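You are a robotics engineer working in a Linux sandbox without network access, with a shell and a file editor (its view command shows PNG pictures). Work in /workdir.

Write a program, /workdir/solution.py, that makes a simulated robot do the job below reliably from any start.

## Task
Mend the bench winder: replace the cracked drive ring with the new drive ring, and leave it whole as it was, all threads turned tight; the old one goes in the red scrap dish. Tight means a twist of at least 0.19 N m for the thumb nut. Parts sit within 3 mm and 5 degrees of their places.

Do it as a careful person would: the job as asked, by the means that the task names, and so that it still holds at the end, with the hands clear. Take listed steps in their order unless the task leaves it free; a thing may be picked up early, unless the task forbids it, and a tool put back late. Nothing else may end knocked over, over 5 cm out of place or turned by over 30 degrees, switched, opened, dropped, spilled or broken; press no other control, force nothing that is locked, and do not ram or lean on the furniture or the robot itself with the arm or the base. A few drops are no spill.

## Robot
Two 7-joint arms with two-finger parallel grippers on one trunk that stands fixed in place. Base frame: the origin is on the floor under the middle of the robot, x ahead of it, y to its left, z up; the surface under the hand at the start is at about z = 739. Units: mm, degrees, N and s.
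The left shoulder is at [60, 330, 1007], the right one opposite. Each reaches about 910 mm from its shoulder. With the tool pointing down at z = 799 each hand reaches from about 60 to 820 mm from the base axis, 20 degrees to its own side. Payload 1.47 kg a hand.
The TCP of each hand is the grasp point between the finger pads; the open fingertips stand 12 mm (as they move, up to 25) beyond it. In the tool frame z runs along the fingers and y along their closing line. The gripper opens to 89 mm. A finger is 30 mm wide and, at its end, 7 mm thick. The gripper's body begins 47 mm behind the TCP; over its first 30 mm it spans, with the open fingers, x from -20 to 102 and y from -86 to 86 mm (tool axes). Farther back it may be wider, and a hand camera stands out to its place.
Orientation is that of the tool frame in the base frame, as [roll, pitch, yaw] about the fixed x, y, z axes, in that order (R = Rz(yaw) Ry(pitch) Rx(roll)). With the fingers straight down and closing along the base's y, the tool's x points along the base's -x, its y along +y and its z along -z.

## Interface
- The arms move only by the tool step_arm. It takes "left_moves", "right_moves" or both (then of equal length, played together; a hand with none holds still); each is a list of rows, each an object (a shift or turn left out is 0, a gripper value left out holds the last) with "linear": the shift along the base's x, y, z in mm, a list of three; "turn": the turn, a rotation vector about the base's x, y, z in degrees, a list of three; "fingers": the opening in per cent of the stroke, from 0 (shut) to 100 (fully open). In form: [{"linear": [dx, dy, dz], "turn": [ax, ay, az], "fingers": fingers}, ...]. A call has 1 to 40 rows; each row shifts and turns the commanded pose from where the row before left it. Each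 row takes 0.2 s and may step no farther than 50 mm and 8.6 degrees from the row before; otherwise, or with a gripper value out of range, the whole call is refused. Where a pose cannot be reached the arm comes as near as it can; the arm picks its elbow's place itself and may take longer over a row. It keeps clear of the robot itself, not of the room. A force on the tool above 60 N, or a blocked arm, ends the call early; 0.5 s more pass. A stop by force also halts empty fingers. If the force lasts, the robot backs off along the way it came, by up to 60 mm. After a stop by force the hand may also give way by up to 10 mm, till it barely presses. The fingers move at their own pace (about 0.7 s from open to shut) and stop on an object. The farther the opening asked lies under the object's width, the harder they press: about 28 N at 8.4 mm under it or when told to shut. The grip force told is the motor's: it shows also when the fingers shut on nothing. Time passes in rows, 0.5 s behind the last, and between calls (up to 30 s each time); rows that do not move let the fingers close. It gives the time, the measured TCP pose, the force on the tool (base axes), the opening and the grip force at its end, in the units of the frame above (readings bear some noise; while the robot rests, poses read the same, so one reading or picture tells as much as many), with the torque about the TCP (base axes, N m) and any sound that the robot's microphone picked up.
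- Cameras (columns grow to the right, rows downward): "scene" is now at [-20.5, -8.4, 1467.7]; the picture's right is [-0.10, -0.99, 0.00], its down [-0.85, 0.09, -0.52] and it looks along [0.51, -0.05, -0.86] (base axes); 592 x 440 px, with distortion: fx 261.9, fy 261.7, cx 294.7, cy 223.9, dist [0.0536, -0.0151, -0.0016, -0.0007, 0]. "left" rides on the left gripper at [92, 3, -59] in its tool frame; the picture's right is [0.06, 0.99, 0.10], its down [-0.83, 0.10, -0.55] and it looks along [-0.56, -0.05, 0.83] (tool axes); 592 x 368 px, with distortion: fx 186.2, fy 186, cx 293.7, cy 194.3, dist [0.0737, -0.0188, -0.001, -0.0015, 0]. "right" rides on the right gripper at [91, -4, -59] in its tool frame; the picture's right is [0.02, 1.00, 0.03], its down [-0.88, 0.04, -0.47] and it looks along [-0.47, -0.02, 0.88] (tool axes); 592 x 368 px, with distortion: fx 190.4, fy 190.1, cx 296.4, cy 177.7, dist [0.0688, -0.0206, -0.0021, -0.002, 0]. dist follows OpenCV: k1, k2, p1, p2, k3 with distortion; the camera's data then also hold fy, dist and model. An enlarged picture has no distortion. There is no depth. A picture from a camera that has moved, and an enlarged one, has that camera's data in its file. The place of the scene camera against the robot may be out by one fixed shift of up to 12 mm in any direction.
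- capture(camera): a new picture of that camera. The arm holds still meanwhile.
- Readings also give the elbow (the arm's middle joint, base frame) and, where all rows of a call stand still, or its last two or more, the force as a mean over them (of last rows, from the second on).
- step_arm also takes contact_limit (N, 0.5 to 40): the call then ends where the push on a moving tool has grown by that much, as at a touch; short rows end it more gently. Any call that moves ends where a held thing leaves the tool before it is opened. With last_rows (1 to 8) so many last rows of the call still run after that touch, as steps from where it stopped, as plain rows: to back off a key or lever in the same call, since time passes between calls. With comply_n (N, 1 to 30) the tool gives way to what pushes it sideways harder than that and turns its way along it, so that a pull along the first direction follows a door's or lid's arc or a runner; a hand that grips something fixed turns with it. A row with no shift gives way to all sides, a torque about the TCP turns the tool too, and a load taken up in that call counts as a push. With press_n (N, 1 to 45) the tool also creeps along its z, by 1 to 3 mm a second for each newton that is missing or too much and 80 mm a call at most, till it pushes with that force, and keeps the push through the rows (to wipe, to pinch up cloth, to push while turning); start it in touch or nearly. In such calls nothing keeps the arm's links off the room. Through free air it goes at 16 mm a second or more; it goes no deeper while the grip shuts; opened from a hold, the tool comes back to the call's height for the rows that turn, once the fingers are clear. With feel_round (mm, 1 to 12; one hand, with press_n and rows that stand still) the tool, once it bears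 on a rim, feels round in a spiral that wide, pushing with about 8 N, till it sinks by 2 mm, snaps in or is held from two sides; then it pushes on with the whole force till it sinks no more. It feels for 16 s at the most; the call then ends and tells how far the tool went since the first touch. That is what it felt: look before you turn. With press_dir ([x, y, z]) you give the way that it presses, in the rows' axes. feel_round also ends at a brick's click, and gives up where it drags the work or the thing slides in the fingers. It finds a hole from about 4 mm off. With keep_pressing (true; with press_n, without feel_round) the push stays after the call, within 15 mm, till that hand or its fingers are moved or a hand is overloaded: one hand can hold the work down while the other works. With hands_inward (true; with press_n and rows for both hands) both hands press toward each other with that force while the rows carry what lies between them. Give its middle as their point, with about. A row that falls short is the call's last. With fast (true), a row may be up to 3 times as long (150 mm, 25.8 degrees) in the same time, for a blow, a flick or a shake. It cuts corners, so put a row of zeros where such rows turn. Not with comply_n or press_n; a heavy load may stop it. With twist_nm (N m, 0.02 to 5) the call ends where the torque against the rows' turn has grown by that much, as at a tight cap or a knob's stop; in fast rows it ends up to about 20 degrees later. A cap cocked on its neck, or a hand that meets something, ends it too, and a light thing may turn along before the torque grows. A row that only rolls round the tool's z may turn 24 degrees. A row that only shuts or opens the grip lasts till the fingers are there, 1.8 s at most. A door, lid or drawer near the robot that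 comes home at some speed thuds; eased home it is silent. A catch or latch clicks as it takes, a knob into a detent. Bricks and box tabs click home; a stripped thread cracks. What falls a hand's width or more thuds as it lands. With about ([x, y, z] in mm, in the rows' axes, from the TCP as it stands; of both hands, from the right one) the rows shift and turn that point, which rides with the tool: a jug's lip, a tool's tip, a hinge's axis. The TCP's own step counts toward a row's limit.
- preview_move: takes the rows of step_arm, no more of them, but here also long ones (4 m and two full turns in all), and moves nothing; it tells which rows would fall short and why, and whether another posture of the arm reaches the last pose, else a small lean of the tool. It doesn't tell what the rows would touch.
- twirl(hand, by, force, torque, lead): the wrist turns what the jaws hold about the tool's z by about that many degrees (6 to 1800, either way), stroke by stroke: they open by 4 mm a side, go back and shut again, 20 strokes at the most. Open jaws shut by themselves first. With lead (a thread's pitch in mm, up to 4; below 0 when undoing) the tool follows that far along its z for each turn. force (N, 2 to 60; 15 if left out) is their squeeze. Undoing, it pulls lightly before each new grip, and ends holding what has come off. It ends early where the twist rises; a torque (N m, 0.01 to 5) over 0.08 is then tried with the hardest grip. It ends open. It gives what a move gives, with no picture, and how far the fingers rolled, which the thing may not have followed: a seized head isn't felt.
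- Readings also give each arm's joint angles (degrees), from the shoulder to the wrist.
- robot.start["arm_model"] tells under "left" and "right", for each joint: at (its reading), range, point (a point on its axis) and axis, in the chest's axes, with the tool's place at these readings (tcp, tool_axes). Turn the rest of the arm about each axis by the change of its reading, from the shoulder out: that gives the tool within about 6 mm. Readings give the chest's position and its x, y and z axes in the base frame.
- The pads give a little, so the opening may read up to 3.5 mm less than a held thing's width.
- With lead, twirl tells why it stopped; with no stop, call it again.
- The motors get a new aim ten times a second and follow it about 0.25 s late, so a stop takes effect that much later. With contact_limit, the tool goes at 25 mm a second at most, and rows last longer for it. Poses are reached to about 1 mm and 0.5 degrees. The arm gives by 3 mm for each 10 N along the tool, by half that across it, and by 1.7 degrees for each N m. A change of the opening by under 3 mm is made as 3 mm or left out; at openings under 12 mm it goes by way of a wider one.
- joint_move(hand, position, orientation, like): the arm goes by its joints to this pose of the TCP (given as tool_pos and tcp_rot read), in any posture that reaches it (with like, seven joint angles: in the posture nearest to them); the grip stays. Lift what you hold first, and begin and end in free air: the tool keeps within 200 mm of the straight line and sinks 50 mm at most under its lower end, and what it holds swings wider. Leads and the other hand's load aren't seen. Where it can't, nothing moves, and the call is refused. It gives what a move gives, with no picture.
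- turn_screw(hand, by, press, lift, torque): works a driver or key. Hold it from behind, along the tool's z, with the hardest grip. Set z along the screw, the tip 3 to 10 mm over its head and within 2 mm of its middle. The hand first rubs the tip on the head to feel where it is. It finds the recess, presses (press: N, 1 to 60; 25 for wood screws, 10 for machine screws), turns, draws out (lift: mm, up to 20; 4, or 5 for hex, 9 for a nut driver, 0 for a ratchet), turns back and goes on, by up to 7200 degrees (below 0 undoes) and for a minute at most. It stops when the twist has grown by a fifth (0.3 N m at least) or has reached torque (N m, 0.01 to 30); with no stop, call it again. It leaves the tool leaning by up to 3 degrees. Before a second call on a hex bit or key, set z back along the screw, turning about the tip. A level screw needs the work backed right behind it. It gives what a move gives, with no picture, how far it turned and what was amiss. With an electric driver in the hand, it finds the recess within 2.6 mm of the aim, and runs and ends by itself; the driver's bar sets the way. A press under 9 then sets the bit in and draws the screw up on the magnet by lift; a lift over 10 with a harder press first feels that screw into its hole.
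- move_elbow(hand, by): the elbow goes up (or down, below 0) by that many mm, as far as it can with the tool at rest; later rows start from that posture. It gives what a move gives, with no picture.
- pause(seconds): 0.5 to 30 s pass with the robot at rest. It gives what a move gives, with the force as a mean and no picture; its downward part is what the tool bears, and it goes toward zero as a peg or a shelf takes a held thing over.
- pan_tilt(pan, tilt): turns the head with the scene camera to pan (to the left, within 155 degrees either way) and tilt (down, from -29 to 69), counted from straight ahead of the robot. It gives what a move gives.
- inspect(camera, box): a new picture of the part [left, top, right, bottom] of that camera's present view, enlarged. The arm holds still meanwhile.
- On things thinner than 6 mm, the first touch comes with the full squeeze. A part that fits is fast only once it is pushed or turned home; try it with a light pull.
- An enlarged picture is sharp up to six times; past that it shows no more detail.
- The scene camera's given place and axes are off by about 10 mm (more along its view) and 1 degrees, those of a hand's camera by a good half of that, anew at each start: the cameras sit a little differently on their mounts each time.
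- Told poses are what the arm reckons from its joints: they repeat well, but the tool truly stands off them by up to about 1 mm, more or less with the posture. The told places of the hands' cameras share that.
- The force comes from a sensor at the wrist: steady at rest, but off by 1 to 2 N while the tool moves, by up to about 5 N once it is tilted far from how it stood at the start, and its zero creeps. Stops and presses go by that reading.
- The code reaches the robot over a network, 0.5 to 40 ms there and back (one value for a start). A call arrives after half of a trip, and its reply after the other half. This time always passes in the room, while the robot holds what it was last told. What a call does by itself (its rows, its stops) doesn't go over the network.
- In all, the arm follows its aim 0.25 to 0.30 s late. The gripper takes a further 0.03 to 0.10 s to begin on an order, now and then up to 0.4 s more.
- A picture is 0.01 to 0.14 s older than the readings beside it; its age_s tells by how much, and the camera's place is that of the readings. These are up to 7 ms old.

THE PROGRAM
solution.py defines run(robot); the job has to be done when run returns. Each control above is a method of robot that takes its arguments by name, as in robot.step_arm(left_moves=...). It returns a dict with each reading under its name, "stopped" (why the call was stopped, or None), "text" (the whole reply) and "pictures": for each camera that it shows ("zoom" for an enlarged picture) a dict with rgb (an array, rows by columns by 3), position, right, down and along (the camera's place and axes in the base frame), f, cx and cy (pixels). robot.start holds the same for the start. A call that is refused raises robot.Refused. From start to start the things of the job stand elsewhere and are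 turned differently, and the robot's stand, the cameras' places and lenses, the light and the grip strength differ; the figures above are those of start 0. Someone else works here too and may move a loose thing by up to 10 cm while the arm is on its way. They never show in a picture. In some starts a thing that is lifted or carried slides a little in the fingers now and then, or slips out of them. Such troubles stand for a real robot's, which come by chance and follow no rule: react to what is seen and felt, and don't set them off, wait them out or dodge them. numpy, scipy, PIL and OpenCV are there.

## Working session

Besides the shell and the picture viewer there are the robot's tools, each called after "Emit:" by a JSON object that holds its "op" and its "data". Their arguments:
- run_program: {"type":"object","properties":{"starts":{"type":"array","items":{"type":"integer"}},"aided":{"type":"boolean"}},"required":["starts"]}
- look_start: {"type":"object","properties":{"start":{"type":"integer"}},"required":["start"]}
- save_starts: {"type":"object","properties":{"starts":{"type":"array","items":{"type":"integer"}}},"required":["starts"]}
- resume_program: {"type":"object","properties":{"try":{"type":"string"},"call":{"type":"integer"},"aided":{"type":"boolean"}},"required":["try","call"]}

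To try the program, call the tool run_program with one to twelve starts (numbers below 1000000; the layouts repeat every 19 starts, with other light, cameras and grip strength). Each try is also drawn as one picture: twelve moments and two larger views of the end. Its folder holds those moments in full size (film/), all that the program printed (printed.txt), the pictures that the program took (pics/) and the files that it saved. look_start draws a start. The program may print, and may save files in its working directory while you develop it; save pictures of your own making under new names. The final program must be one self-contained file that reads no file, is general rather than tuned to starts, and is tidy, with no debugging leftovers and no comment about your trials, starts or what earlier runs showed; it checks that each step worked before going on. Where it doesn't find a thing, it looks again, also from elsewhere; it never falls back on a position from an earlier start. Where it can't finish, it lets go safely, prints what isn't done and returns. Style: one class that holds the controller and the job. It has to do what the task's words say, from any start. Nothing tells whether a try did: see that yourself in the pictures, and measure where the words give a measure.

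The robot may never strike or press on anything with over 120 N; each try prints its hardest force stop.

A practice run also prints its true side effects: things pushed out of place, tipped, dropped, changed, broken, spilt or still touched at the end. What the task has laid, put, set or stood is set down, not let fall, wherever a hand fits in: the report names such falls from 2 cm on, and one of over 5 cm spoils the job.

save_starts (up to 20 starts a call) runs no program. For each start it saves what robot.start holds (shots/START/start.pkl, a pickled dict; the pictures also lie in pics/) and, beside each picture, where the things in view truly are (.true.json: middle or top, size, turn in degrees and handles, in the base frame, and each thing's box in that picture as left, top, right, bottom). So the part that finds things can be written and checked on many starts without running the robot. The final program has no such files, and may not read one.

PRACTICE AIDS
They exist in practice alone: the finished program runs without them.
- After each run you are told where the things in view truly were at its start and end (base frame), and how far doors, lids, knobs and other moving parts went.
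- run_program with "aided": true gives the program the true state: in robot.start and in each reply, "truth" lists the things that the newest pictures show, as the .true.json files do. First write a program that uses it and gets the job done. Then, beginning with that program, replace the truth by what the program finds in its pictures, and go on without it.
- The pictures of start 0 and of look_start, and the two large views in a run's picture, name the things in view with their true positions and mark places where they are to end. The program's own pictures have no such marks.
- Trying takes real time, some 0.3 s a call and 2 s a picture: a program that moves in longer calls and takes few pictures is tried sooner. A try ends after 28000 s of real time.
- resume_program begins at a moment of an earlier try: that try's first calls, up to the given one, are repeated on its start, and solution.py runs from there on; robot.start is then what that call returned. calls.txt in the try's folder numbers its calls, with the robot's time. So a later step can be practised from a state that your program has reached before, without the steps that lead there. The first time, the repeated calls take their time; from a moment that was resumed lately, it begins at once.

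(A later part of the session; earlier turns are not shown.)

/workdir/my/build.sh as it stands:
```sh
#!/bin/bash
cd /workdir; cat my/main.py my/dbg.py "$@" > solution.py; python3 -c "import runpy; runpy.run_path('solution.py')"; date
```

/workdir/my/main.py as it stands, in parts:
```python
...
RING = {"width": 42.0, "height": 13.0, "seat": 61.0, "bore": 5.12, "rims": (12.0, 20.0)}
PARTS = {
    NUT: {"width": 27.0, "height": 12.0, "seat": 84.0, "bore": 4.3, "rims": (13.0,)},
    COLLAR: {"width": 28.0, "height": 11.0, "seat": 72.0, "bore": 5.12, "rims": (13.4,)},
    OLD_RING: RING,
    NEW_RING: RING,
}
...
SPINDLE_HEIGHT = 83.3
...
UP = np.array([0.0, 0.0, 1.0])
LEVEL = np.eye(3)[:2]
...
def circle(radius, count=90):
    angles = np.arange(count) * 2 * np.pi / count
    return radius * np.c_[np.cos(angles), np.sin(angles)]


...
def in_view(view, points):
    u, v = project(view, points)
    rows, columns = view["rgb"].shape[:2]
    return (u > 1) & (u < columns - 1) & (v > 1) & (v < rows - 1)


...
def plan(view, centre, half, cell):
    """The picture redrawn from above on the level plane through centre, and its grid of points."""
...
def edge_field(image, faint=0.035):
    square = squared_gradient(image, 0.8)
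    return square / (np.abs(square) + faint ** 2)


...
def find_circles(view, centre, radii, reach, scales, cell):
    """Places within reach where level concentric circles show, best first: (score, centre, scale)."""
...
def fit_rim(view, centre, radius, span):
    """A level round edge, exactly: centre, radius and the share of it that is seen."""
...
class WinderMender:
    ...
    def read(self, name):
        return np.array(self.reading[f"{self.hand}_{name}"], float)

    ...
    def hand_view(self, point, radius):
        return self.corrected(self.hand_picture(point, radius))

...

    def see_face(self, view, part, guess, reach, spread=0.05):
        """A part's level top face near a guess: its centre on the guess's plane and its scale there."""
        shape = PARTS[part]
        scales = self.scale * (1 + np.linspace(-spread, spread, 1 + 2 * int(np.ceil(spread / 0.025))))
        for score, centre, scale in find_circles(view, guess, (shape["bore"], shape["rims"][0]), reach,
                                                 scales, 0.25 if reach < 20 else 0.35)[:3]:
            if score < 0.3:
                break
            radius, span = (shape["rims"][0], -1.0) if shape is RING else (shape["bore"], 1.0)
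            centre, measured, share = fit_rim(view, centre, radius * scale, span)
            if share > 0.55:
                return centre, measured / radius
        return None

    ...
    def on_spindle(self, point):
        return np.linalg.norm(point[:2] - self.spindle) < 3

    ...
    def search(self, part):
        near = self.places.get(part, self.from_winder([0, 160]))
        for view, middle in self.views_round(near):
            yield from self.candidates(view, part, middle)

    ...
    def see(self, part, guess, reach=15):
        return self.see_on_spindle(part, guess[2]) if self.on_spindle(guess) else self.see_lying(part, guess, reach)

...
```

View /workdir/my/a.png

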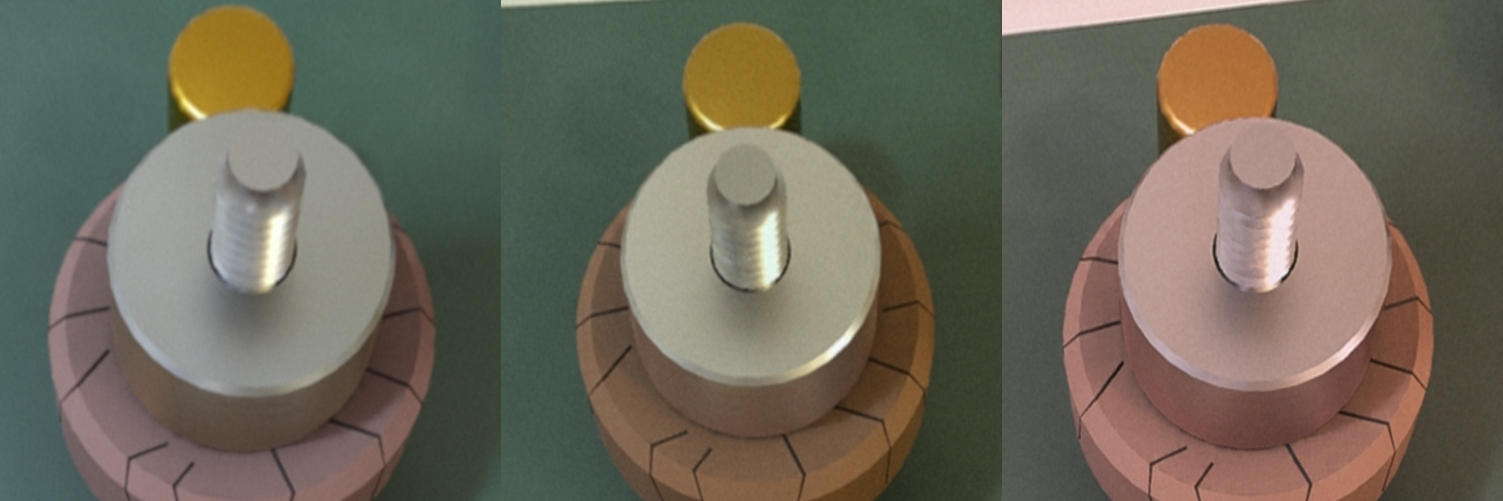

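```bash
cd /workdir; cat > my/ed.py <<'E'
import re
P='/workdir/my/main.py'
def load(): return open(P).read()
def sub(old,new,cnt=1):
    s=load(); assert s.count(old)>=1,('missing',old); assert cnt!=1 or s.count(old)==1,('many',old); open(P,'w').write(s.replace(old,new))
def span(s,name):
    m=re.search(r'^( *)def %s\('%name,s,re.M); assert m,name
    ind=len(m.group(1)); lines=s[m.start():].split('\n'); n=1
    while n<len(lines) and (not lines[n].strip() or len(lines[n])-len(lines[n].lstrip())>ind): n+=1
    while not lines[n-1].strip(): n-=1
    return m.start(),m.start()+len('\n'.join(lines[:n]))+1
def put(code,after=None):
    """replace the def of the same name, or insert after another def"""
    code=code.strip('\n')+'\n'; s=load(); name=re.search(r'def (\w+)',code).group(1)
    if after:
        a,b=span(s,after); s=s[:b]+('\n' if code[0]==' ' else '\n\n')+code+s[b:]
    else:
        a,b=span(s,name); s=s[:a]+code+s[b:]
    open(P,'w').write(s)
def drop(name):
    s=load(); a,b=span(s,name); top=s[a]!=' '; open(P,'w').write(s[:a-(2 if top else 1)]+s[b:])
E
cat > /tmp/e.py <<'E'
import sys; sys.path.insert(0,'/workdir/my')
from ed import *
sub('"seat": 72.0, "bore": 5.12, "rims": (13.4,)','"seat": 72.0, "bore": 4.3, "rims": (13.3,)')
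put('''
    def see_face(self, view, part, guess, reach, spread=0.05):
        """A part's level top face near a guess: its centre on the guess's plane and its scale there."""
        bore, rim = PARTS[part]["bore"], PARTS[part]["rims"][0]
        scales = self.scale * (1 + np.linspace(-spread, spread, 1 + 2 * int(np.ceil(spread / 0.025))))
        for score, centre, scale in find_circles(view, guess, (bore, rim), reach, scales,
                                                 0.25 if reach < 20 else 0.35)[:3]:
            inner, outer = fit_rim(view, centre, bore * scale, 1.0), fit_rim(view, centre, rim * scale, -1.0)
            if score > 0.3 and min(inner[2], outer[2]) > 0.4 and np.linalg.norm(inner[0] - outer[0]) < 0.9:
                return (outer[0], outer[1] / rim) if PARTS[part] is RING else (inner[0], inner[1] / bore)
        return None
''')
put('''
    def see_on_spindle(self, part):
        """Centre of a part's top face if it is on the spindle, at whatever height."""
        seat, rim, cell, half = self.seat(part), PARTS[part]["rims"][0] * self.scale, 0.25, 60.0
        view = self.hand_view(seat + 6 * UP, 32)
        image, grid = plan(view, seat, half, cell)
        field, spokes = edge_field(image) * in_view(view, grid), circle(1.0)

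        def score(rise):
            points = at_height(view, seat + rise * UP + rim * spokes @ LEVEL, seat[2])
            i, j = np.clip(np.rint((points - seat + half)[:, :2] / cell), 0, len(field) - 1).astype(int).T
            return (field[i, j] * (spokes @ [1, -1j]) ** 2).real.mean()

        highest = (SPINDLE_HEIGHT + PARTS[part]["height"] - PARTS[part]["seat"]) * self.scale + 1
        rise = max(np.arange(-3.0, highest, 0.25), key=score)
        centre, radius, share = fit_rim(view, seat + rise * UP, rim, -1.0)
        ray = centre - view["position"]
        stretch = (self.spindle - view["position"][:2]) @ ray[:2] / (ray[:2] @ ray[:2])
        point = view["position"] + stretch * ray
        if share > 0.45 and abs(radius * stretch / rim - 1) < 0.045 and self.on_spindle(point):
            return np.r_[self.spindle, point[2]]
        return None
''')
put('''
def at_height(view, points, z):
    """Where the camera's rays through points are at height z."""
    rays = points - view["position"]
    return view["position"] + rays * (z - view["position"][2]) / rays[..., 2:]
''')
sub('self.see_on_spindle(part, guess[2])','self.see_on_spindle(part)')
E
python3 /tmp/e.py; my/build.sh
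```

```text
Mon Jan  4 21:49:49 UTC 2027
```

Emit:
{"op": "run_program", "data": {"starts": [19,11,15,0,6,18], "aided": true}}

```text
start 19: the program ran to its end; ended at 914 s after 575 calls; force stops 0; side effects: none; picture: runs/010_start19/film.png
truly, at the start (base frame, mm): new drive ring middle [389.0, 197.0, 746.0], turned 134.0 degrees; clamp collar middle [466.0, 86.0, 808.0], turned -88.0 degrees; thumb nut middle [466.0, 86.0, 820.0], turned -88.0 degrees; cracked drive ring middle [466.0, 86.0, 795.0], turned -88.0 degrees; red scrap dish top [430.0, -136.0, 743.0], turned -105.0 degrees; scrap dish middle [430.0, -136.0, 754.0], turned -105.0 degrees; bust section middle [440.0, -330.0, 757.0], turned -127.0 degrees; waist section middle [551.0, -349.0, 760.0], turned -151.0 degrees; shoulder section middle [605.0, -438.0, 766.0], turned -109.0 degrees; leaflet middle [714.0, 138.0, 867.0], turned -80.0 degrees; hip section middle [414.0, -496.0, 763.0], turned -35.0 degrees
truly, at the end (base frame, mm): new drive ring middle [466.0, 87.0, 796.0], turned 128.0 degrees; clamp collar middle [465.0, 86.0, 808.0], turned -98.0 degrees; thumb nut middle [466.0, 86.0, 820.0], turned 7.0 degrees; cracked drive ring middle [432.0, -137.0, 750.0], turned -89.0 degrees; red scrap dish top [430.0, -137.0, 743.0], turned -105.0 degrees; hip section middle [414.0, -496.0, 763.0], turned -35.0 degrees
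Stopped: the thumb nut does not get tight. Not done: refit and tighten the thumb nut.

start 11: the program ran to its end; ended at 683 s after 360 calls; force stops 0; side effects: none; picture: runs/010_start11/film.png
truly, at the start (base frame, mm): new drive ring middle [596.0, 243.0, 750.0], turned -137.0 degrees; clamp collar middle [487.0, 156.0, 809.0], turned -83.0 degrees; thumb nut middle [487.0, 156.0, 821.0], turned -83.0 degrees; cracked drive ring middle [487.0, 156.0, 798.0], turned -83.0 degrees; red scrap dish top [465.0, -72.0, 748.0], turned -74.0 degrees; scrap dish middle [465.0, -72.0, 758.0], turned -74.0 degrees; bust section middle [549.0, -290.0, 761.0], turned -47.0 degrees; leaflet middle [773.0, 165.0, 868.0], turned -79.0 degrees
truly, at the end (base frame, mm): new drive ring middle [487.0, 156.0, 798.0], turned -150.0 degrees; clamp collar middle [488.0, 156.0, 809.0], turned -90.0 degrees; thumb nut middle [487.0, 156.0, 821.0], turned 16.0 degrees; cracked drive ring middle [465.0, -73.0, 754.0], turned -70.0 degrees; red scrap dish top [465.0, -73.0, 748.0], turned -74.0 degrees; hip section middle [457.0, -400.0, 766.0], turned -76.0 degrees
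Stopped: the thumb nut does not get tight. Not done: refit and tighten the thumb nut.

start 15: the program ran to its end; ended at 1149 s after 791 calls; force stops 0; side effects: none; picture: runs/010_start15/film.png
truly, at the start (base frame, mm): new drive ring middle [720.0, 201.0, 741.0], turned -160.0 degrees; clamp collar middle [695.0, 53.0, 796.0], turned -87.0 degrees; thumb nut middle [695.0, 53.0, 807.0], turned -87.0 degrees; cracked drive ring middle [695.0, 53.0, 785.0], turned -87.0 degrees; red scrap dish top [669.0, -214.0, 739.0], turned -92.0 degrees; scrap dish middle [669.0, -214.0, 749.0], turned -92.0 degrees; bust section middle [614.0, -372.0, 754.0], turned -93.0 degrees
truly, at the end (base frame, mm): new drive ring middle [694.0, 54.0, 785.0], turned -174.0 degrees; clamp collar middle [695.0, 54.0, 796.0], turned -99.0 degrees; thumb nut middle [695.0, 53.0, 807.0], turned 124.0 degrees; cracked drive ring middle [671.0, -214.0, 745.0], turned -100.0 degrees; red scrap dish top [669.0, -214.0, 739.0], turned -92.0 degrees
Stopped: the thumb nut does not get tight. Not done: refit and tighten the thumb nut.

start 0: the program ran to its end; ended at 514 s after 305 calls; force stops 0; side effects: bw ring old was dropped, not set down; picture: runs/010_start0/film.png
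truly, at the start (base frame, mm): new drive ring middle [389.0, 197.0, 746.0], turned 134.0 degrees; clamp collar middle [466.0, 86.0, 808.0], turned -88.0 degrees; thumb nut middle [466.0, 86.0, 820.0], turned -88.0 degrees; cracked drive ring middle [466.0, 86.0, 795.0], turned -88.0 degrees; red scrap dish top [430.0, -136.0, 743.0], turned -105.0 degrees; scrap dish middle [430.0, -136.0, 754.0], turned -105.0 degrees; leaflet middle [714.0, 138.0, 867.0], turned -80.0 degrees; bust section middle [440.0, -330.0, 757.0], turned -127.0 degrees; waist section middle [551.0, -349.0, 760.0], turned -151.0 degrees
truly, at the end (base frame, mm): new drive ring middle [465.0, 87.0, 796.0], turned 132.0 degrees; clamp collar middle [466.0, 86.0, 808.0], turned -90.0 degrees; thumb nut middle [466.0, 86.0, 820.0], turned 8.0 degrees; cracked drive ring middle [430.0, -145.0, 750.0], turned -25.0 degrees; red scrap dish top [432.0, -148.0, 743.0], turned -108.0 degrees; hip section middle [415.0, -496.0, 763.0], turned -35.0 degrees
The winder is mended.

start 6: the program ran to its end; ended at 302 s after 180 calls; force stops 0; side effects: none; picture: runs/010_start6/film.png
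truly, at the start (base frame, mm): new drive ring middle [543.0, 204.0, 741.0], turned 92.0 degrees; clamp collar middle [554.0, 71.0, 803.0], turned -94.0 degrees; thumb nut middle [554.0, 71.0, 815.0], turned -94.0 degrees; cracked drive ring middle [554.0, 71.0, 790.0], turned -94.0 degrees; red scrap dish top [509.0, -172.0, 738.0], turned -92.0 degrees; scrap dish middle [509.0, -172.0, 748.0], turned -92.0 degrees; bust section middle [423.0, -386.0, 752.0], turned -105.0 degrees; waist section middle [568.0, -381.0, 755.0], turned -81.0 degrees; leaflet middle [772.0, -35.0, 876.0], turned -90.0 degrees; shoulder section middle [602.0, -473.0, 762.0], turned -97.0 degrees
truly, at the end (base frame, mm): new drive ring middle [543.0, 204.0, 741.0], turned 92.0 degrees; clamp collar middle [470.0, 136.0, 740.0], turned -92.0 degrees; thumb nut middle [464.0, 55.0, 740.0], turned 69.0 degrees; cracked drive ring middle [526.0, -82.0, 741.0], turned -93.0 degrees; red scrap dish top [509.0, -172.0, 738.0], turned -92.0 degrees; hip section middle [504.0, -540.0, 757.0], turned -44.0 degrees; bust section middle [423.0, -386.0, 752.0], turned -105.0 degrees; cast iron foot middle [493.0, -671.0, 751.0], turned -65.0 degrees
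Stopped: the cracked ring could not be set down in the dish. Not done: put the cracked ring in the scrap dish; fit the new ring; refit the clamp collar; refit and tighten the thumb nut.

start 18: the program ran to its end; ended at 777 s after 416 calls; force stops 0; side effects: none; picture: runs/010_start18/film.png
truly, at the start (base frame, mm): new drive ring middle [455.0, 44.0, 755.0], turned 152.0 degrees; clamp collar middle [441.0, -70.0, 815.0], turned -97.0 degrees; thumb nut middle [441.0, -70.0, 827.0], turned -97.0 degrees; cracked drive ring middle [441.0, -70.0, 803.0], turned -97.0 degrees; red scrap dish top [374.0, -321.0, 753.0], turned -84.0 degrees; leaflet middle [634.0, -92.0, 881.0], turned -97.0 degrees; scrap dish middle [374.0, -321.0, 763.0], turned -84.0 degrees; bust section middle [314.0, -456.0, 767.0], turned -39.0 degrees; waist section middle [429.0, -485.0, 770.0], turned -145.0 degrees
truly, at the end (base frame, mm): new drive ring middle [441.0, -70.0, 803.0], turned 60.0 degrees; clamp collar middle [442.0, -71.0, 815.0], turned -106.0 degrees; thumb nut middle [441.0, -70.0, 827.0], turned 164.0 degrees; cracked drive ring middle [374.0, -322.0, 759.0], turned -110.0 degrees; red scrap dish top [374.0, -321.0, 753.0], turned -84.0 degrees; hip section middle [300.0, -630.0, 771.0], turned -122.0 degrees; bust section middle [314.0, -456.0, 767.0], turned -39.0 degrees; shoulder section middle [424.0, -613.0, 777.0], turned -82.0 degrees; waist section middle [429.0, -485.0, 770.0], turned -145.0 degrees; cast iron foot middle [364.0, -746.0, 765.0], turned -54.0 degrees; scrap dish middle [374.0, -321.0, 763.0], turned -84.0 degrees
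Stopped: the thumb nut does not get tight. Not done: refit and tighten the thumb nut.
```

```bash
cd /workdir && wc my/main.py && cat my/main.py | sed -n 1,520p
```

```text
 1086  6051 52601 my/main.py
"""Mend the bench winder: swap its cracked drive ring for the new one.

The scene camera finds the winder.  The hand camera is then calibrated on the thumb nut, which also
gives the spindle's axis and the size of the parts.  Every part is looked at before it is gripped,
while it is held and after it is let go; a part that is not where it should be is sought and taken
again.  The tool always points down.  Its yaw is 0 with the hand camera on the robot's side.
Units are mm, degrees, N and N m.
"""
import cv2
import numpy as np
from scipy.ndimage import gaussian_filter1d, maximum_filter
from scipy.optimize import least_squares
from scipy.spatial.transform import Rotation

# The robot.
SIDE = {"left": 1, "right": -1}
STROKE = 88.8
FINGERTIP = ((0, 27, 42, 56, 70, 89), (24.4, 25.1, 24.1, 22.0, 18.8, 12.3))  # opening: tips beyond the TCP
REACH = 704.0  # level distance from the shoulder at which the tool still works pointing down
TABLE_ROUGHLY = 739.0

# The parts at scale 1.  "seat" is the height of the top face over the table when fitted, "bore" the
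# radius of the hole in that face and "rims" the radii of its other circular edges.
NUT, COLLAR, OLD_RING, NEW_RING = "thumb nut", "clamp collar", "cracked drive ring", "new drive ring"
RING = {"width": 42.0, "height": 13.0, "seat": 61.0, "bore": 5.12, "rims": (12.0, 20.0)}
PARTS = {
    NUT: {"width": 27.0, "height": 12.0, "seat": 84.0, "bore": 4.3, "rims": (13.0,)},
    COLLAR: {"width": 28.0, "height": 11.0, "seat": 72.0, "bore": 4.3, "rims": (13.3,)},
    OLD_RING: RING,
    NEW_RING: RING,
}
PITCH = 1.25
TWIST_WANTED, TWIST_ENOUGH = 0.28, 0.24

# The winder at scale 1, from the foot of its spindle: x to its back, y to its left.
SPINDLE_HEIGHT = 83.3
PLATE_HEIGHT = 36.0
PLATE = (-29.5, 60.0, -107.5, 48.0)  # x from, x to, y from, y to
BODY = (-40.0, 70.0, -118.0, 59.0)
LUGS = (3.0, 27.0, -138.0, 79.0)
POSTS = ((0, 0, 4, 84), (0, 0, 13, 48), (29, 0, 7.5, 62), (43, -91, 3, 84), (43, -50, 8, 56),
         (-12, -85, 4, 54))  # x, y, radius, height
DISH_HEIGHT, DISH_FLOOR = 28.0, 4.0

UP = np.array([0.0, 0.0, 1.0])
LEVEL = np.eye(3)[:2]


def turned(vectors, yaw):
    """Vectors (2 or 3 long) turned about the vertical."""
    vectors = np.asarray(vectors, float)
    n = vectors.shape[-1]
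    return vectors @ Rotation.from_euler("z", yaw, degrees=True).as_matrix()[:n, :n].T


def wrapped(angle, period=360.0):
    return (angle + period / 2) % period - period / 2


def tool_rotation(yaw):
    return Rotation.from_euler("xyz", [180, 0, 180 + yaw], degrees=True)


def fingertip(opening):
    return float(np.interp(opening, *FINGERTIP))


def box_distance(points, box):
    """Signed level distance of points from a box given as x from, x to, y from, y to."""
    x = np.maximum(box[0] - points[..., 0], points[..., 0] - box[1])
    y = np.maximum(box[2] - points[..., 1], points[..., 1] - box[3])
    return np.hypot(np.maximum(x, 0), np.maximum(y, 0)) + np.minimum(np.maximum(x, y), 0)


def circle(radius, count=90):
    angles = np.arange(count) * 2 * np.pi / count
    return radius * np.c_[np.cos(angles), np.sin(angles)]


def outline(box, count=50):
    """Points along the four sides of a box: first the two sides across x, then those across y."""
    xs, ys = np.linspace(*box[:2], count), np.linspace(*box[2:], count)
    return np.vstack([np.c_[np.full(count, x), ys] for x in box[:2]]
                     + [np.c_[xs, np.full(count, y)] for y in box[2:]])


def camera_axes(view):
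    return np.array([view["right"], view["down"], view["along"]], float)


def project(view, points):
    """Picture column and row of base-frame points."""
    local = (np.asarray(points, float) - view["position"]) @ camera_axes(view).T
    depth = np.maximum(local[..., 2], 1e-3)
    x, y = np.clip(local[..., 0] / depth, -9, 9), np.clip(local[..., 1] / depth, -9, 9)
    if view.get("dist") is not None:
        k1, k2, p1, p2, k3 = view["dist"]
        r2 = np.minimum(x * x + y * y, 3.2)
        k = 1 + r2 * (k1 + r2 * (k2 + r2 * k3))
        x, y = (x * k + 2 * p1 * x * y + p2 * (r2 + 2 * x * x),
                y * k + 2 * p2 * x * y + p1 * (r2 + 2 * y * y))
    return view["cx"] + view["f"] * x, view["cy"] + view.get("fy", view["f"]) * y


def in_view(view, points):
    u, v = project(view, points)
    rows, columns = view["rgb"].shape[:2]
    return (u > 1) & (u < columns - 1) & (v > 1) & (v < rows - 1)


def sample(view, points):
    """The picture's colours at a two-dimensional array of base-frame points."""
    u, v = project(view, points)
    colours = cv2.remap(view["rgb"].astype(np.float32), np.float32(u - 0.5), np.float32(v - 0.5),
                        cv2.INTER_CUBIC, borderMode=cv2.BORDER_REPLICATE)
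    return np.maximum(colours, 0)


def plan(view, centre, half, cell):
    """The picture redrawn from above on the level plane through centre, and its grid of points."""
    steps = np.arange(-half, half + cell / 2, cell)
    grid = np.zeros((len(steps), len(steps), 3)) + centre
    grid[..., 0] += steps[:, None]
    grid[..., 1] += steps[None, :]
    return sample(view, grid), grid


def tones(colours):
    """Lightness, redness and yellowness as logarithms: their differences survive a colour cast."""
    r, g, b = np.moveaxis(np.log(np.asarray(colours, np.float32) + 6), -1, 0)
    return np.stack([(r + g + b) / 3, r - g, (r + g) / 2 - b], -1)


def band_tone(view, centre, inner, outer):
    """Median tone of a level band round centre."""
    points = np.array([centre + circle(r, 48) @ LEVEL for r in np.linspace(inner, outer, 5)])
    return np.median(tones(sample(view, points)).reshape(-1, 3), 0)


def squared_gradient(image, blur):
    """Colour gradient as a complex square, so that an edge counts the same whichever side is lighter."""
    logs = np.log(cv2.GaussianBlur(image, (0, 0), blur) + 25)
    gradient = (cv2.Sobel(logs, cv2.CV_32F, 0, 1) + 1j * cv2.Sobel(logs, cv2.CV_32F, 1, 0)) / 8
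    return (gradient * gradient).sum(2)


def edge_field(image, faint=0.035):
    square = squared_gradient(image, 0.8)
    return square / (np.abs(square) + faint ** 2)


def circle_score(field, radius):
    """For each cell, how much of a circle of this radius (in cells) round it runs along edges."""
    steps = np.arange(-int(radius + 4), int(radius + 4) + 1)
    z = steps[:, None] + 1j * steps[None, :]
    weight = np.exp(-0.5 * (np.abs(z) - radius) ** 2)
    kernel = weight / weight.sum() * np.exp(2j * np.angle(z))
    return sum(cv2.filter2D(np.float32(take(field)), -1, np.float32(take(kernel)),
                            borderType=cv2.BORDER_CONSTANT) for take in (np.real, np.imag))


def find_circles(view, centre, radii, reach, scales, cell):
    """Places within reach where level concentric circles show, best first: (score, centre, scale)."""
    image, grid = plan(view, centre, reach + max(radii) * max(scales) + 2, cell)
    field = edge_field(image) * in_view(view, grid)
    scores = np.array([np.mean([circle_score(field, r * s / cell) for r in radii], 0) for s in scales])
    best = scores.max(0) * (np.linalg.norm(grid - centre, axis=2) <= reach)
    peaks = np.argwhere((best == maximum_filter(best, int(16 / cell))) & (best > 0.1))
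    found = [(float(best[i, j]), grid[i, j], scales[scores[:, i, j].argmax()]) for i, j in peaks]
    return sorted(found, key=lambda item: -item[0])[:25]


def rim_points(view, centre, radius, span, plane=LEVEL):
    """Points of a round edge: on each spoke the first clear step met from radius + span on."""
    spokes = circle(1.0) @ plane
    radii = radius + np.linspace(span, -span, 61)
    cell = abs(span) / 30
    strip = gaussian_filter1d(sample(view, centre + spokes[:, None] * radii[None, :, None]), 0.7, 0, mode="wrap")
    slope = np.linalg.norm(gaussian_filter1d(strip, 0.08 / cell, 1, order=1, mode="nearest"), axis=2) / cell
    inner = slope[:, 1:-1]
    peaks = (inner >= slope[:, :-2]) & (inner > slope[:, 2:])
    peaks &= inner > np.maximum(0.4 * slope.max(1, keepdims=True), 20)
    return (centre + spokes * radii[peaks.argmax(1) + 1, None])[peaks.any(1)]


def fit_rim(view, centre, radius, span):
    """A level round edge, exactly: centre, radius and the share of it that is seen."""
    share = 0.0
    for width in (span, 0.6 * span):
        points = rim_points(view, centre, radius, width)[:, :2]
        if len(points) < 20:
            return centre, radius, 0.0
        fit = least_squares(lambda x: np.linalg.norm(points - x[:2], axis=1) - x[2],
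                            [*centre[:2], radius], loss="cauchy", f_scale=0.08)
        if np.abs(fit.x - [*centre[:2], radius]).max() > 1.5:
            return centre, radius, 0.0
        centre, radius = np.r_[fit.x[:2], centre[2]], fit.x[2]
        share = (np.abs(fit.fun) < 0.2).sum() / 90
    return centre, radius, share


def at_height(view, points, z):
    """Where the camera's rays through points are at height z."""
    rays = points - view["position"]
    return view["position"] + rays * (z - view["position"][2]) / rays[..., 2:]


def rectangles(mask, grid):
    """The blobs of a plan's mask, largest first: (centre, long side, short side, heading of the short side)."""
    found = []
    contours = cv2.findContours(np.uint8(mask), cv2.RETR_EXTERNAL, cv2.CHAIN_APPROX_NONE)[0]
    for contour in sorted(contours, key=cv2.contourArea, reverse=True)[:8]:
        centre, (a, b), angle = cv2.minAreaRect(np.float32(grid[contour[:, 0, 1], contour[:, 0, 0], :2]))
        found.append((np.array(centre), max(a, b), min(a, b), wrapped(angle + (90 if a > b else 0), 180)))
    return found


class WinderMender:
    """Controller and job.  A step that cannot be done raises RuntimeError."""

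    def __init__(self, robot):
        self.robot = robot
        self.reading = robot.start
        self.hand = "left"
        self.arms = {hand: self.describe_arm(hand) for hand in SIDE}
        self.table = TABLE_ROUGHLY
        self.scale = 1.0
        self.spindle = None  # x and y of its axis
        self.heading = 0.0  # of the winder
        self.scene_shift = np.zeros(3)  # correction of the scene camera's place
        self.dish = None  # centre, long side, short side, heading
        self.places = {}  # part: centre of its top face where it was last seen
        self.held = None  # the part in the fingers
        self.hold = np.zeros(3)  # centre of its top face from the TCP, at yaw 0
        self.done = []

    # ------------------------------------------------------------------ arms

    def describe_arm(self, hand):
        """What is tracked for one arm: its commanded pose, its shoulder and its camera's mount."""
        start = self.robot.start
        position = np.array(start[hand + "_tool_pos"], float)
        rotation = Rotation.from_euler("xyz", start[hand + "_tcp_rot"], degrees=True)
        picture = start["pictures"][hand]
        return {
            "aim": position,
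            "rotation": rotation,
            "yaw": wrapped(start[hand + "_tcp_rot"][2] - 180),
            "shoulder": (np.add(start["chest position"], start["arm_model"][hand]["point"][0]))[:2],
            "lens": picture,
            "mount": rotation.inv().apply(picture["position"] - position),
            "mount axes": rotation.inv().apply(camera_axes(picture)),
            "mount error": np.zeros(6),
            "calibrated": False,
        }

    @property
    def arm(self):
        return self.arms[self.hand]

    @property
    def aim(self):
        return self.arm["aim"]

    @property
    def yaw(self):
        return self.arm["yaw"]

    def read(self, name):
        return np.array(self.reading[f"{self.hand}_{name}"], float)

    def rotation(self):
        return Rotation.from_euler("xyz", self.read("tcp_rot"), degrees=True)

    def step(self, rows, **options):
        self.reading = self.robot.step_arm(**{self.hand + "_moves": rows}, **options)
        return self.reading["stopped"]

    def fingers(self, opening):
        self.step([{"fingers": float(np.clip(100 * opening / STROKE, 0, 100))}])

    def reaches(self, point, hand=None, spare=0.0):
        return np.linalg.norm(point[:2] - self.arms[hand or self.hand]["shoulder"]) <= REACH - spare

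    def middle_yaw(self, point):
        """The yaw at which the last joint is mid-range over a point: the camera faces the shoulder."""
        x, y = point[:2] - self.arm["shoulder"]
        return np.degrees(np.arctan2(y, x)) + 180 * SIDE[self.hand]

    def easy_yaw(self, point):
        """The yaw nearest to 0 that the wrist allows over a point."""
        middle = self.middle_yaw(point)
        return float(np.clip(0.0, middle - 155, middle + 155))

    def move(self, xy=None, z=None, yaw=None, opening=None, pace=30.0, spin=8.0, pivot=None, free=True,
             **options):
        """One straight move of the TCP, or of a pivot (an offset at yaw 0) that rides with it.

        Rows are relative to the commanded pose, which is not reported.  It is tracked here and, after
        moves that end in free air, drawn toward the readings.  Returns whether the move ran to its end.
        """
        arm = self.arm
        pivot = np.zeros(3) if pivot is None else np.r_[pivot[:2], 0.0]
        first_yaw, last_yaw = self.yaw, self.yaw if yaw is None else yaw
        origin = self.aim + turned(pivot, first_yaw)
        goal = np.r_[origin[:2] if xy is None else xy[:2], origin[2] if z is None else z]
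        count = int(np.clip(np.ceil(max(np.linalg.norm(goal - origin) / pace,
                                        abs(last_yaw - first_yaw) / spin)), 1, 34))
        strides = [1.0] * count if options or count < 3 else [0.33, 0.67] + [1.0] * (count - 1) + [0.67, 0.33]
        shares = np.cumsum(strides) / sum(strides)
        if spin > 8:
            shares = np.r_[0.0, shares]
        rows, position, rotation = [], self.aim, arm["rotation"]
        for share in shares:
            row_yaw = first_yaw + share * (last_yaw - first_yaw)
            row_position = origin + share * (goal - origin) - turned(pivot, row_yaw)
            row = {"linear": (row_position - position).tolist(),
                   "turn": (tool_rotation(row_yaw) * rotation.inv()).as_rotvec(degrees=True).tolist()}
            if opening is not None:
                row["fingers"] = min(100.0, 100 * opening / STROKE)
            rows.append(row)
            position, rotation = row_position, tool_rotation(row_yaw)
        if free and not options:
            rows.append({"linear": [0, 0, 0]})
        stopped = self.step(rows, **options)

        measured = self.read("tool_pos")
        halfway = (first_yaw + last_yaw) / 2
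        measured_yaw = halfway + wrapped(self.read("tcp_rot")[2] - 180 - halfway)
        short = "out of reach" in self.reading["text"]
        if short or "feel_round" in options or (stopped and "contact_limit" not in options):
            position, rotation, last_yaw = measured, self.rotation(), measured_yaw
        elif stopped:
            way = position - self.aim
            position = self.aim + way * ((measured - self.aim) @ way) / max(way @ way, 1e-6)
        elif "press_n" in options:
            position = np.r_[position[:2], measured[2]]
        elif free:
            position = position + 0.3 * (measured - position)
            rotation = Rotation.from_rotvec(0.3 * (self.rotation() * rotation.inv()).as_rotvec()) * rotation
        arm.update(aim=position, rotation=rotation, yaw=last_yaw)
        return not stopped and not short

    def creep(self, z, limit, pace=2.0):
        """Go up or down slowly till the push has grown by limit.  Returns whether nothing was met."""
        return self.move(z=z, pace=pace, free=False, contact_limit=limit)

    @property
    def travel_height(self):
        """TCP height at which a held part clears everything on the winder."""
        return self.table + SPINDLE_HEIGHT * self.scale + 50

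    def travel(self, xy, yaw=None, z=None, opening=None):
        """Rise clear of the work, then go over a point."""
        xy = np.asarray(xy, float)[:2]
        z = self.travel_height if z is None else z
        if self.aim[2] < self.travel_height - 5:
            self.move(z=self.travel_height, pace=20)
        limit = REACH + 4 - 0.3 * max(0.0, z - self.travel_height)
        out = xy - self.arm["shoulder"]
        xy = self.arm["shoulder"] + out * min(1.0, limit / np.linalg.norm(out))
        return self.move(xy, z, self.easy_yaw(xy) if yaw is None else yaw, opening, pace=25 if self.held else 40)

    def park(self):
        """Take the hand out to its own side, clear of the work, of the other arm and of the scene view."""
        side = SIDE[self.hand]
        self.move(z=max(self.aim[2], self.travel_height))
        spot = self.arm["shoulder"] + [170, 250 * side]
        self.move(spot, self.table + 330, self.middle_yaw(spot) - 140 * side, pace=45)

    def unwind_wrist(self):
        """Count the yaw so that it agrees with the last joint's reading."""
        by_joint = self.middle_yaw(self.aim) + SIDE[self.hand] * self.read("joint angles")[6]
        self.arm["yaw"] = by_joint + wrapped(self.yaw - by_joint)
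        if abs(self.yaw) > 180:
            self.move(yaw=self.middle_yaw(self.aim), spin=20)

    def use(self, hand):
        if hand != self.hand:
            self.park()
            self.hand = hand

    def other_hand(self):
        return "right" if self.hand == "left" else "left"

    # --------------------------------------------------------------- cameras

    def corrected(self, picture, error=None):
        """A hand camera's picture with the camera where the calibration says it is."""
        error = self.arm["mount error"] if error is None else error
        axes = camera_axes(picture)
        right, down, along = Rotation.from_rotvec(error[3:], degrees=True).as_matrix() @ axes
        return dict(picture, position=picture["position"] + error[:3] @ axes, right=right, down=down, along=along)

    def enlarge(self, camera, view, point, radius):
        """An enlarged picture of what lies within radius of a point, given the camera's present view."""
        rows, columns = view["rgb"].shape[:2]
        u, v = project(view, point + circle(radius, 16) @ LEVEL)
        u, v = np.clip(u, 0, columns), np.clip(v, 0, rows)
        share = np.clip(max(np.ptp(u) / columns, np.ptp(v) / rows), 1 / 6, 0.9)
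        width, height = share * columns, share * rows
        left = np.clip((u.min() + u.max() - width) / 2, 0, columns - width)
        top = np.clip((v.min() + v.max() - height) / 2, 0, rows - height)
        box = [int(left), int(top), int(left + width), int(top + height)]
        return self.robot.inspect(camera=camera, box=box)["pictures"]["zoom"]

    def hand_picture(self, point, radius):
        rotation = self.rotation()
        right, down, along = rotation.apply(self.arm["mount axes"])
        present = dict(self.arm["lens"], right=right, down=down, along=along,
                       position=self.read("tool_pos") + rotation.apply(self.arm["mount"]))
        return self.enlarge(self.hand, self.corrected(present), point, radius)

    def hand_view(self, point, radius):
        return self.corrected(self.hand_picture(point, radius))

    def scene_view(self, point, radius):
        """Turn the head to a point and take an enlarged picture of what lies round it."""
        x, y, z = point - self.robot.start["pictures"]["scene"]["position"]
        self.reading = self.robot.pan_tilt(pan=float(np.degrees(np.arctan2(y, x))),
                                           tilt=float(min(68.0, np.degrees(np.arctan2(-z, np.hypot(x, y))))))
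        whole = self.robot.capture(camera="scene")["pictures"]["scene"]
        picture = self.enlarge("scene", whole, point, radius)
        return dict(picture, position=picture["position"] + self.scene_shift)

    def see_face(self, view, part, guess, reach, spread=0.05):
        """A part's level top face near a guess: its centre on the guess's plane and its scale there."""
        bore, rim = PARTS[part]["bore"], PARTS[part]["rims"][0]
        scales = self.scale * (1 + np.linspace(-spread, spread, 1 + 2 * int(np.ceil(spread / 0.025))))
        for score, centre, scale in find_circles(view, guess, (bore, rim), reach, scales,
                                                 0.25 if reach < 20 else 0.35)[:3]:
            inner, outer = fit_rim(view, centre, bore * scale, 1.0), fit_rim(view, centre, rim * scale, -1.0)
            if score > 0.3 and min(inner[2], outer[2]) > 0.4 and np.linalg.norm(inner[0] - outer[0]) < 0.9:
                return (outer[0], outer[1] / rim) if PARTS[part] is RING else (inner[0], inner[1] / bore)
        return None

    def fit_camera(self, sightings, point, height_doubt):
        """Fit the camera's mount error and the one point that all sightings show; gives point, scale, misses."""
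        rays = [camera_axes(view) @ (centre - view["position"]) for _, view, centre, _ in sightings]

        def offsets(x):
            views = [self.corrected(sighting[0], x[:6]) for sighting in sightings]
            return [camera_axes(view) @ (x[6:] - view["position"]) for view in views]

        def misses(x):
            return np.array([np.cross(a, b) / np.linalg.norm(b) for a, b in zip(offsets(x), rays)])

        x = least_squares(lambda x: np.r_[misses(x).ravel() / 0.25, x[:3] / 5, x[3:6] / 0.6,
                                          (x[8] - point[2]) / height_doubt],
                          np.r_[self.arm["mount error"], point], loss="soft_l1", f_scale=2.0).x
        self.arm["mount error"] = x[:6]
        scale = np.median([sighting[3] * np.linalg.norm(a) / np.linalg.norm(b)
                           for sighting, a, b in zip(sightings, offsets(x), rays)])
        return x[6:], float(scale), np.linalg.norm(misses(x), axis=1)

    def sight(self, sightings, part, point, pose, reach, spread):
        """Add a sighting of a part from a pose: turn from the middle yaw, shift inward and across, height."""
        turn, inward, across, height = pose
        middle = self.middle_yaw(point)
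        self.move(point[:2] + turned([inward, across], middle), point[2] + height, middle + SIDE[self.hand] * turn)
        picture = self.hand_picture(point, reach + 18)
        view = self.corrected(picture)
        face = self.see_face(view, part, point, reach, spread)
        if face:
            sightings.append((picture, view, *face))
        return face is not None

    def calibrate_on_nut(self, guess):
        """Look at the nut from all round and touch it: gives the camera's mount, the axis and the scale."""
        sightings = []
        self.arm["mount error"] = np.zeros(6)
        if not any(self.sight(sightings, NUT, guess, pose, 45, 0.2)
                   for pose in ((-145, 45, 0, 120), (-110, 30, 30, 100))):
            return False
        point = self.fit_camera(sightings, guess, 10.0)[0]
        for pose in ((-145, 30, 55, 70), (-145, 30, -55, 70), (-60, 0, 0, 60)):
            self.sight(sightings, NUT, point, pose, 18, 0.2)
            point = self.fit_camera(sightings, point, 10.0)[0]
        if len(sightings) < 3:
            return False
        self.move(point, point[2] + fingertip(0) + 36, opening=0)
        self.fingers(0)
        if self.creep(point[2] + fingertip(0) - 22, 3.0):
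            return False
        point[2] = self.read("tool_pos")[2] - fingertip(0)
        self.move(z=self.aim[2] + 8)
        self.fingers(64)
        for turn in (-135, -45, 45, 135):
            point, self.scale, _ = self.fit_camera(sightings, point, 0.05)
            self.sight(sightings, NUT, point, (turn, 0, 0, 24), 8, 0.08)
        point, self.scale, misses = self.fit_camera(sightings, point, 0.05)
        self.move(z=point[2] + 50)
        self.move(yaw=self.easy_yaw(point), spin=22)
        if (misses < 1.2).sum() < 6:
            return False
        self.arm["calibrated"] = True
        self.spindle, self.table = point[:2], point[2] - PARTS[NUT]["seat"] * self.scale
        return True

    def calibrate_on_part(self, part):
        """Calibrate the second hand's camera on a part that lies on the table."""
        for _ in range(3):
            sightings, point = [], self.places[part]
            self.arm["mount error"] = np.zeros(6)
            height = self.travel_height - point[2]
            for pose in ((-150, 0, 0, height + 40), (-150, 20, 70, height), (-150, 20, -70, height),
                         (-60, 0, 0, height), (30, 0, 0, height), (30, 70, 0, height)):
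                self.sight(sightings, part, point, pose, 25, 0.1)
            if len(sightings) >= 5:
                point, _, misses = self.fit_camera(sightings, point, 0.05)
                if misses.max() < 1.5:
                    self.places[part], self.arm["calibrated"] = point, True
                    return
            self.arm["mount error"] = np.zeros(6)
            self.places[part] = next(self.search(part), point)
        raise RuntimeError(f"the {self.hand} camera could not be calibrated")

    # ------------------------------------------------------------- the bench

    def size(self, part, name):
```

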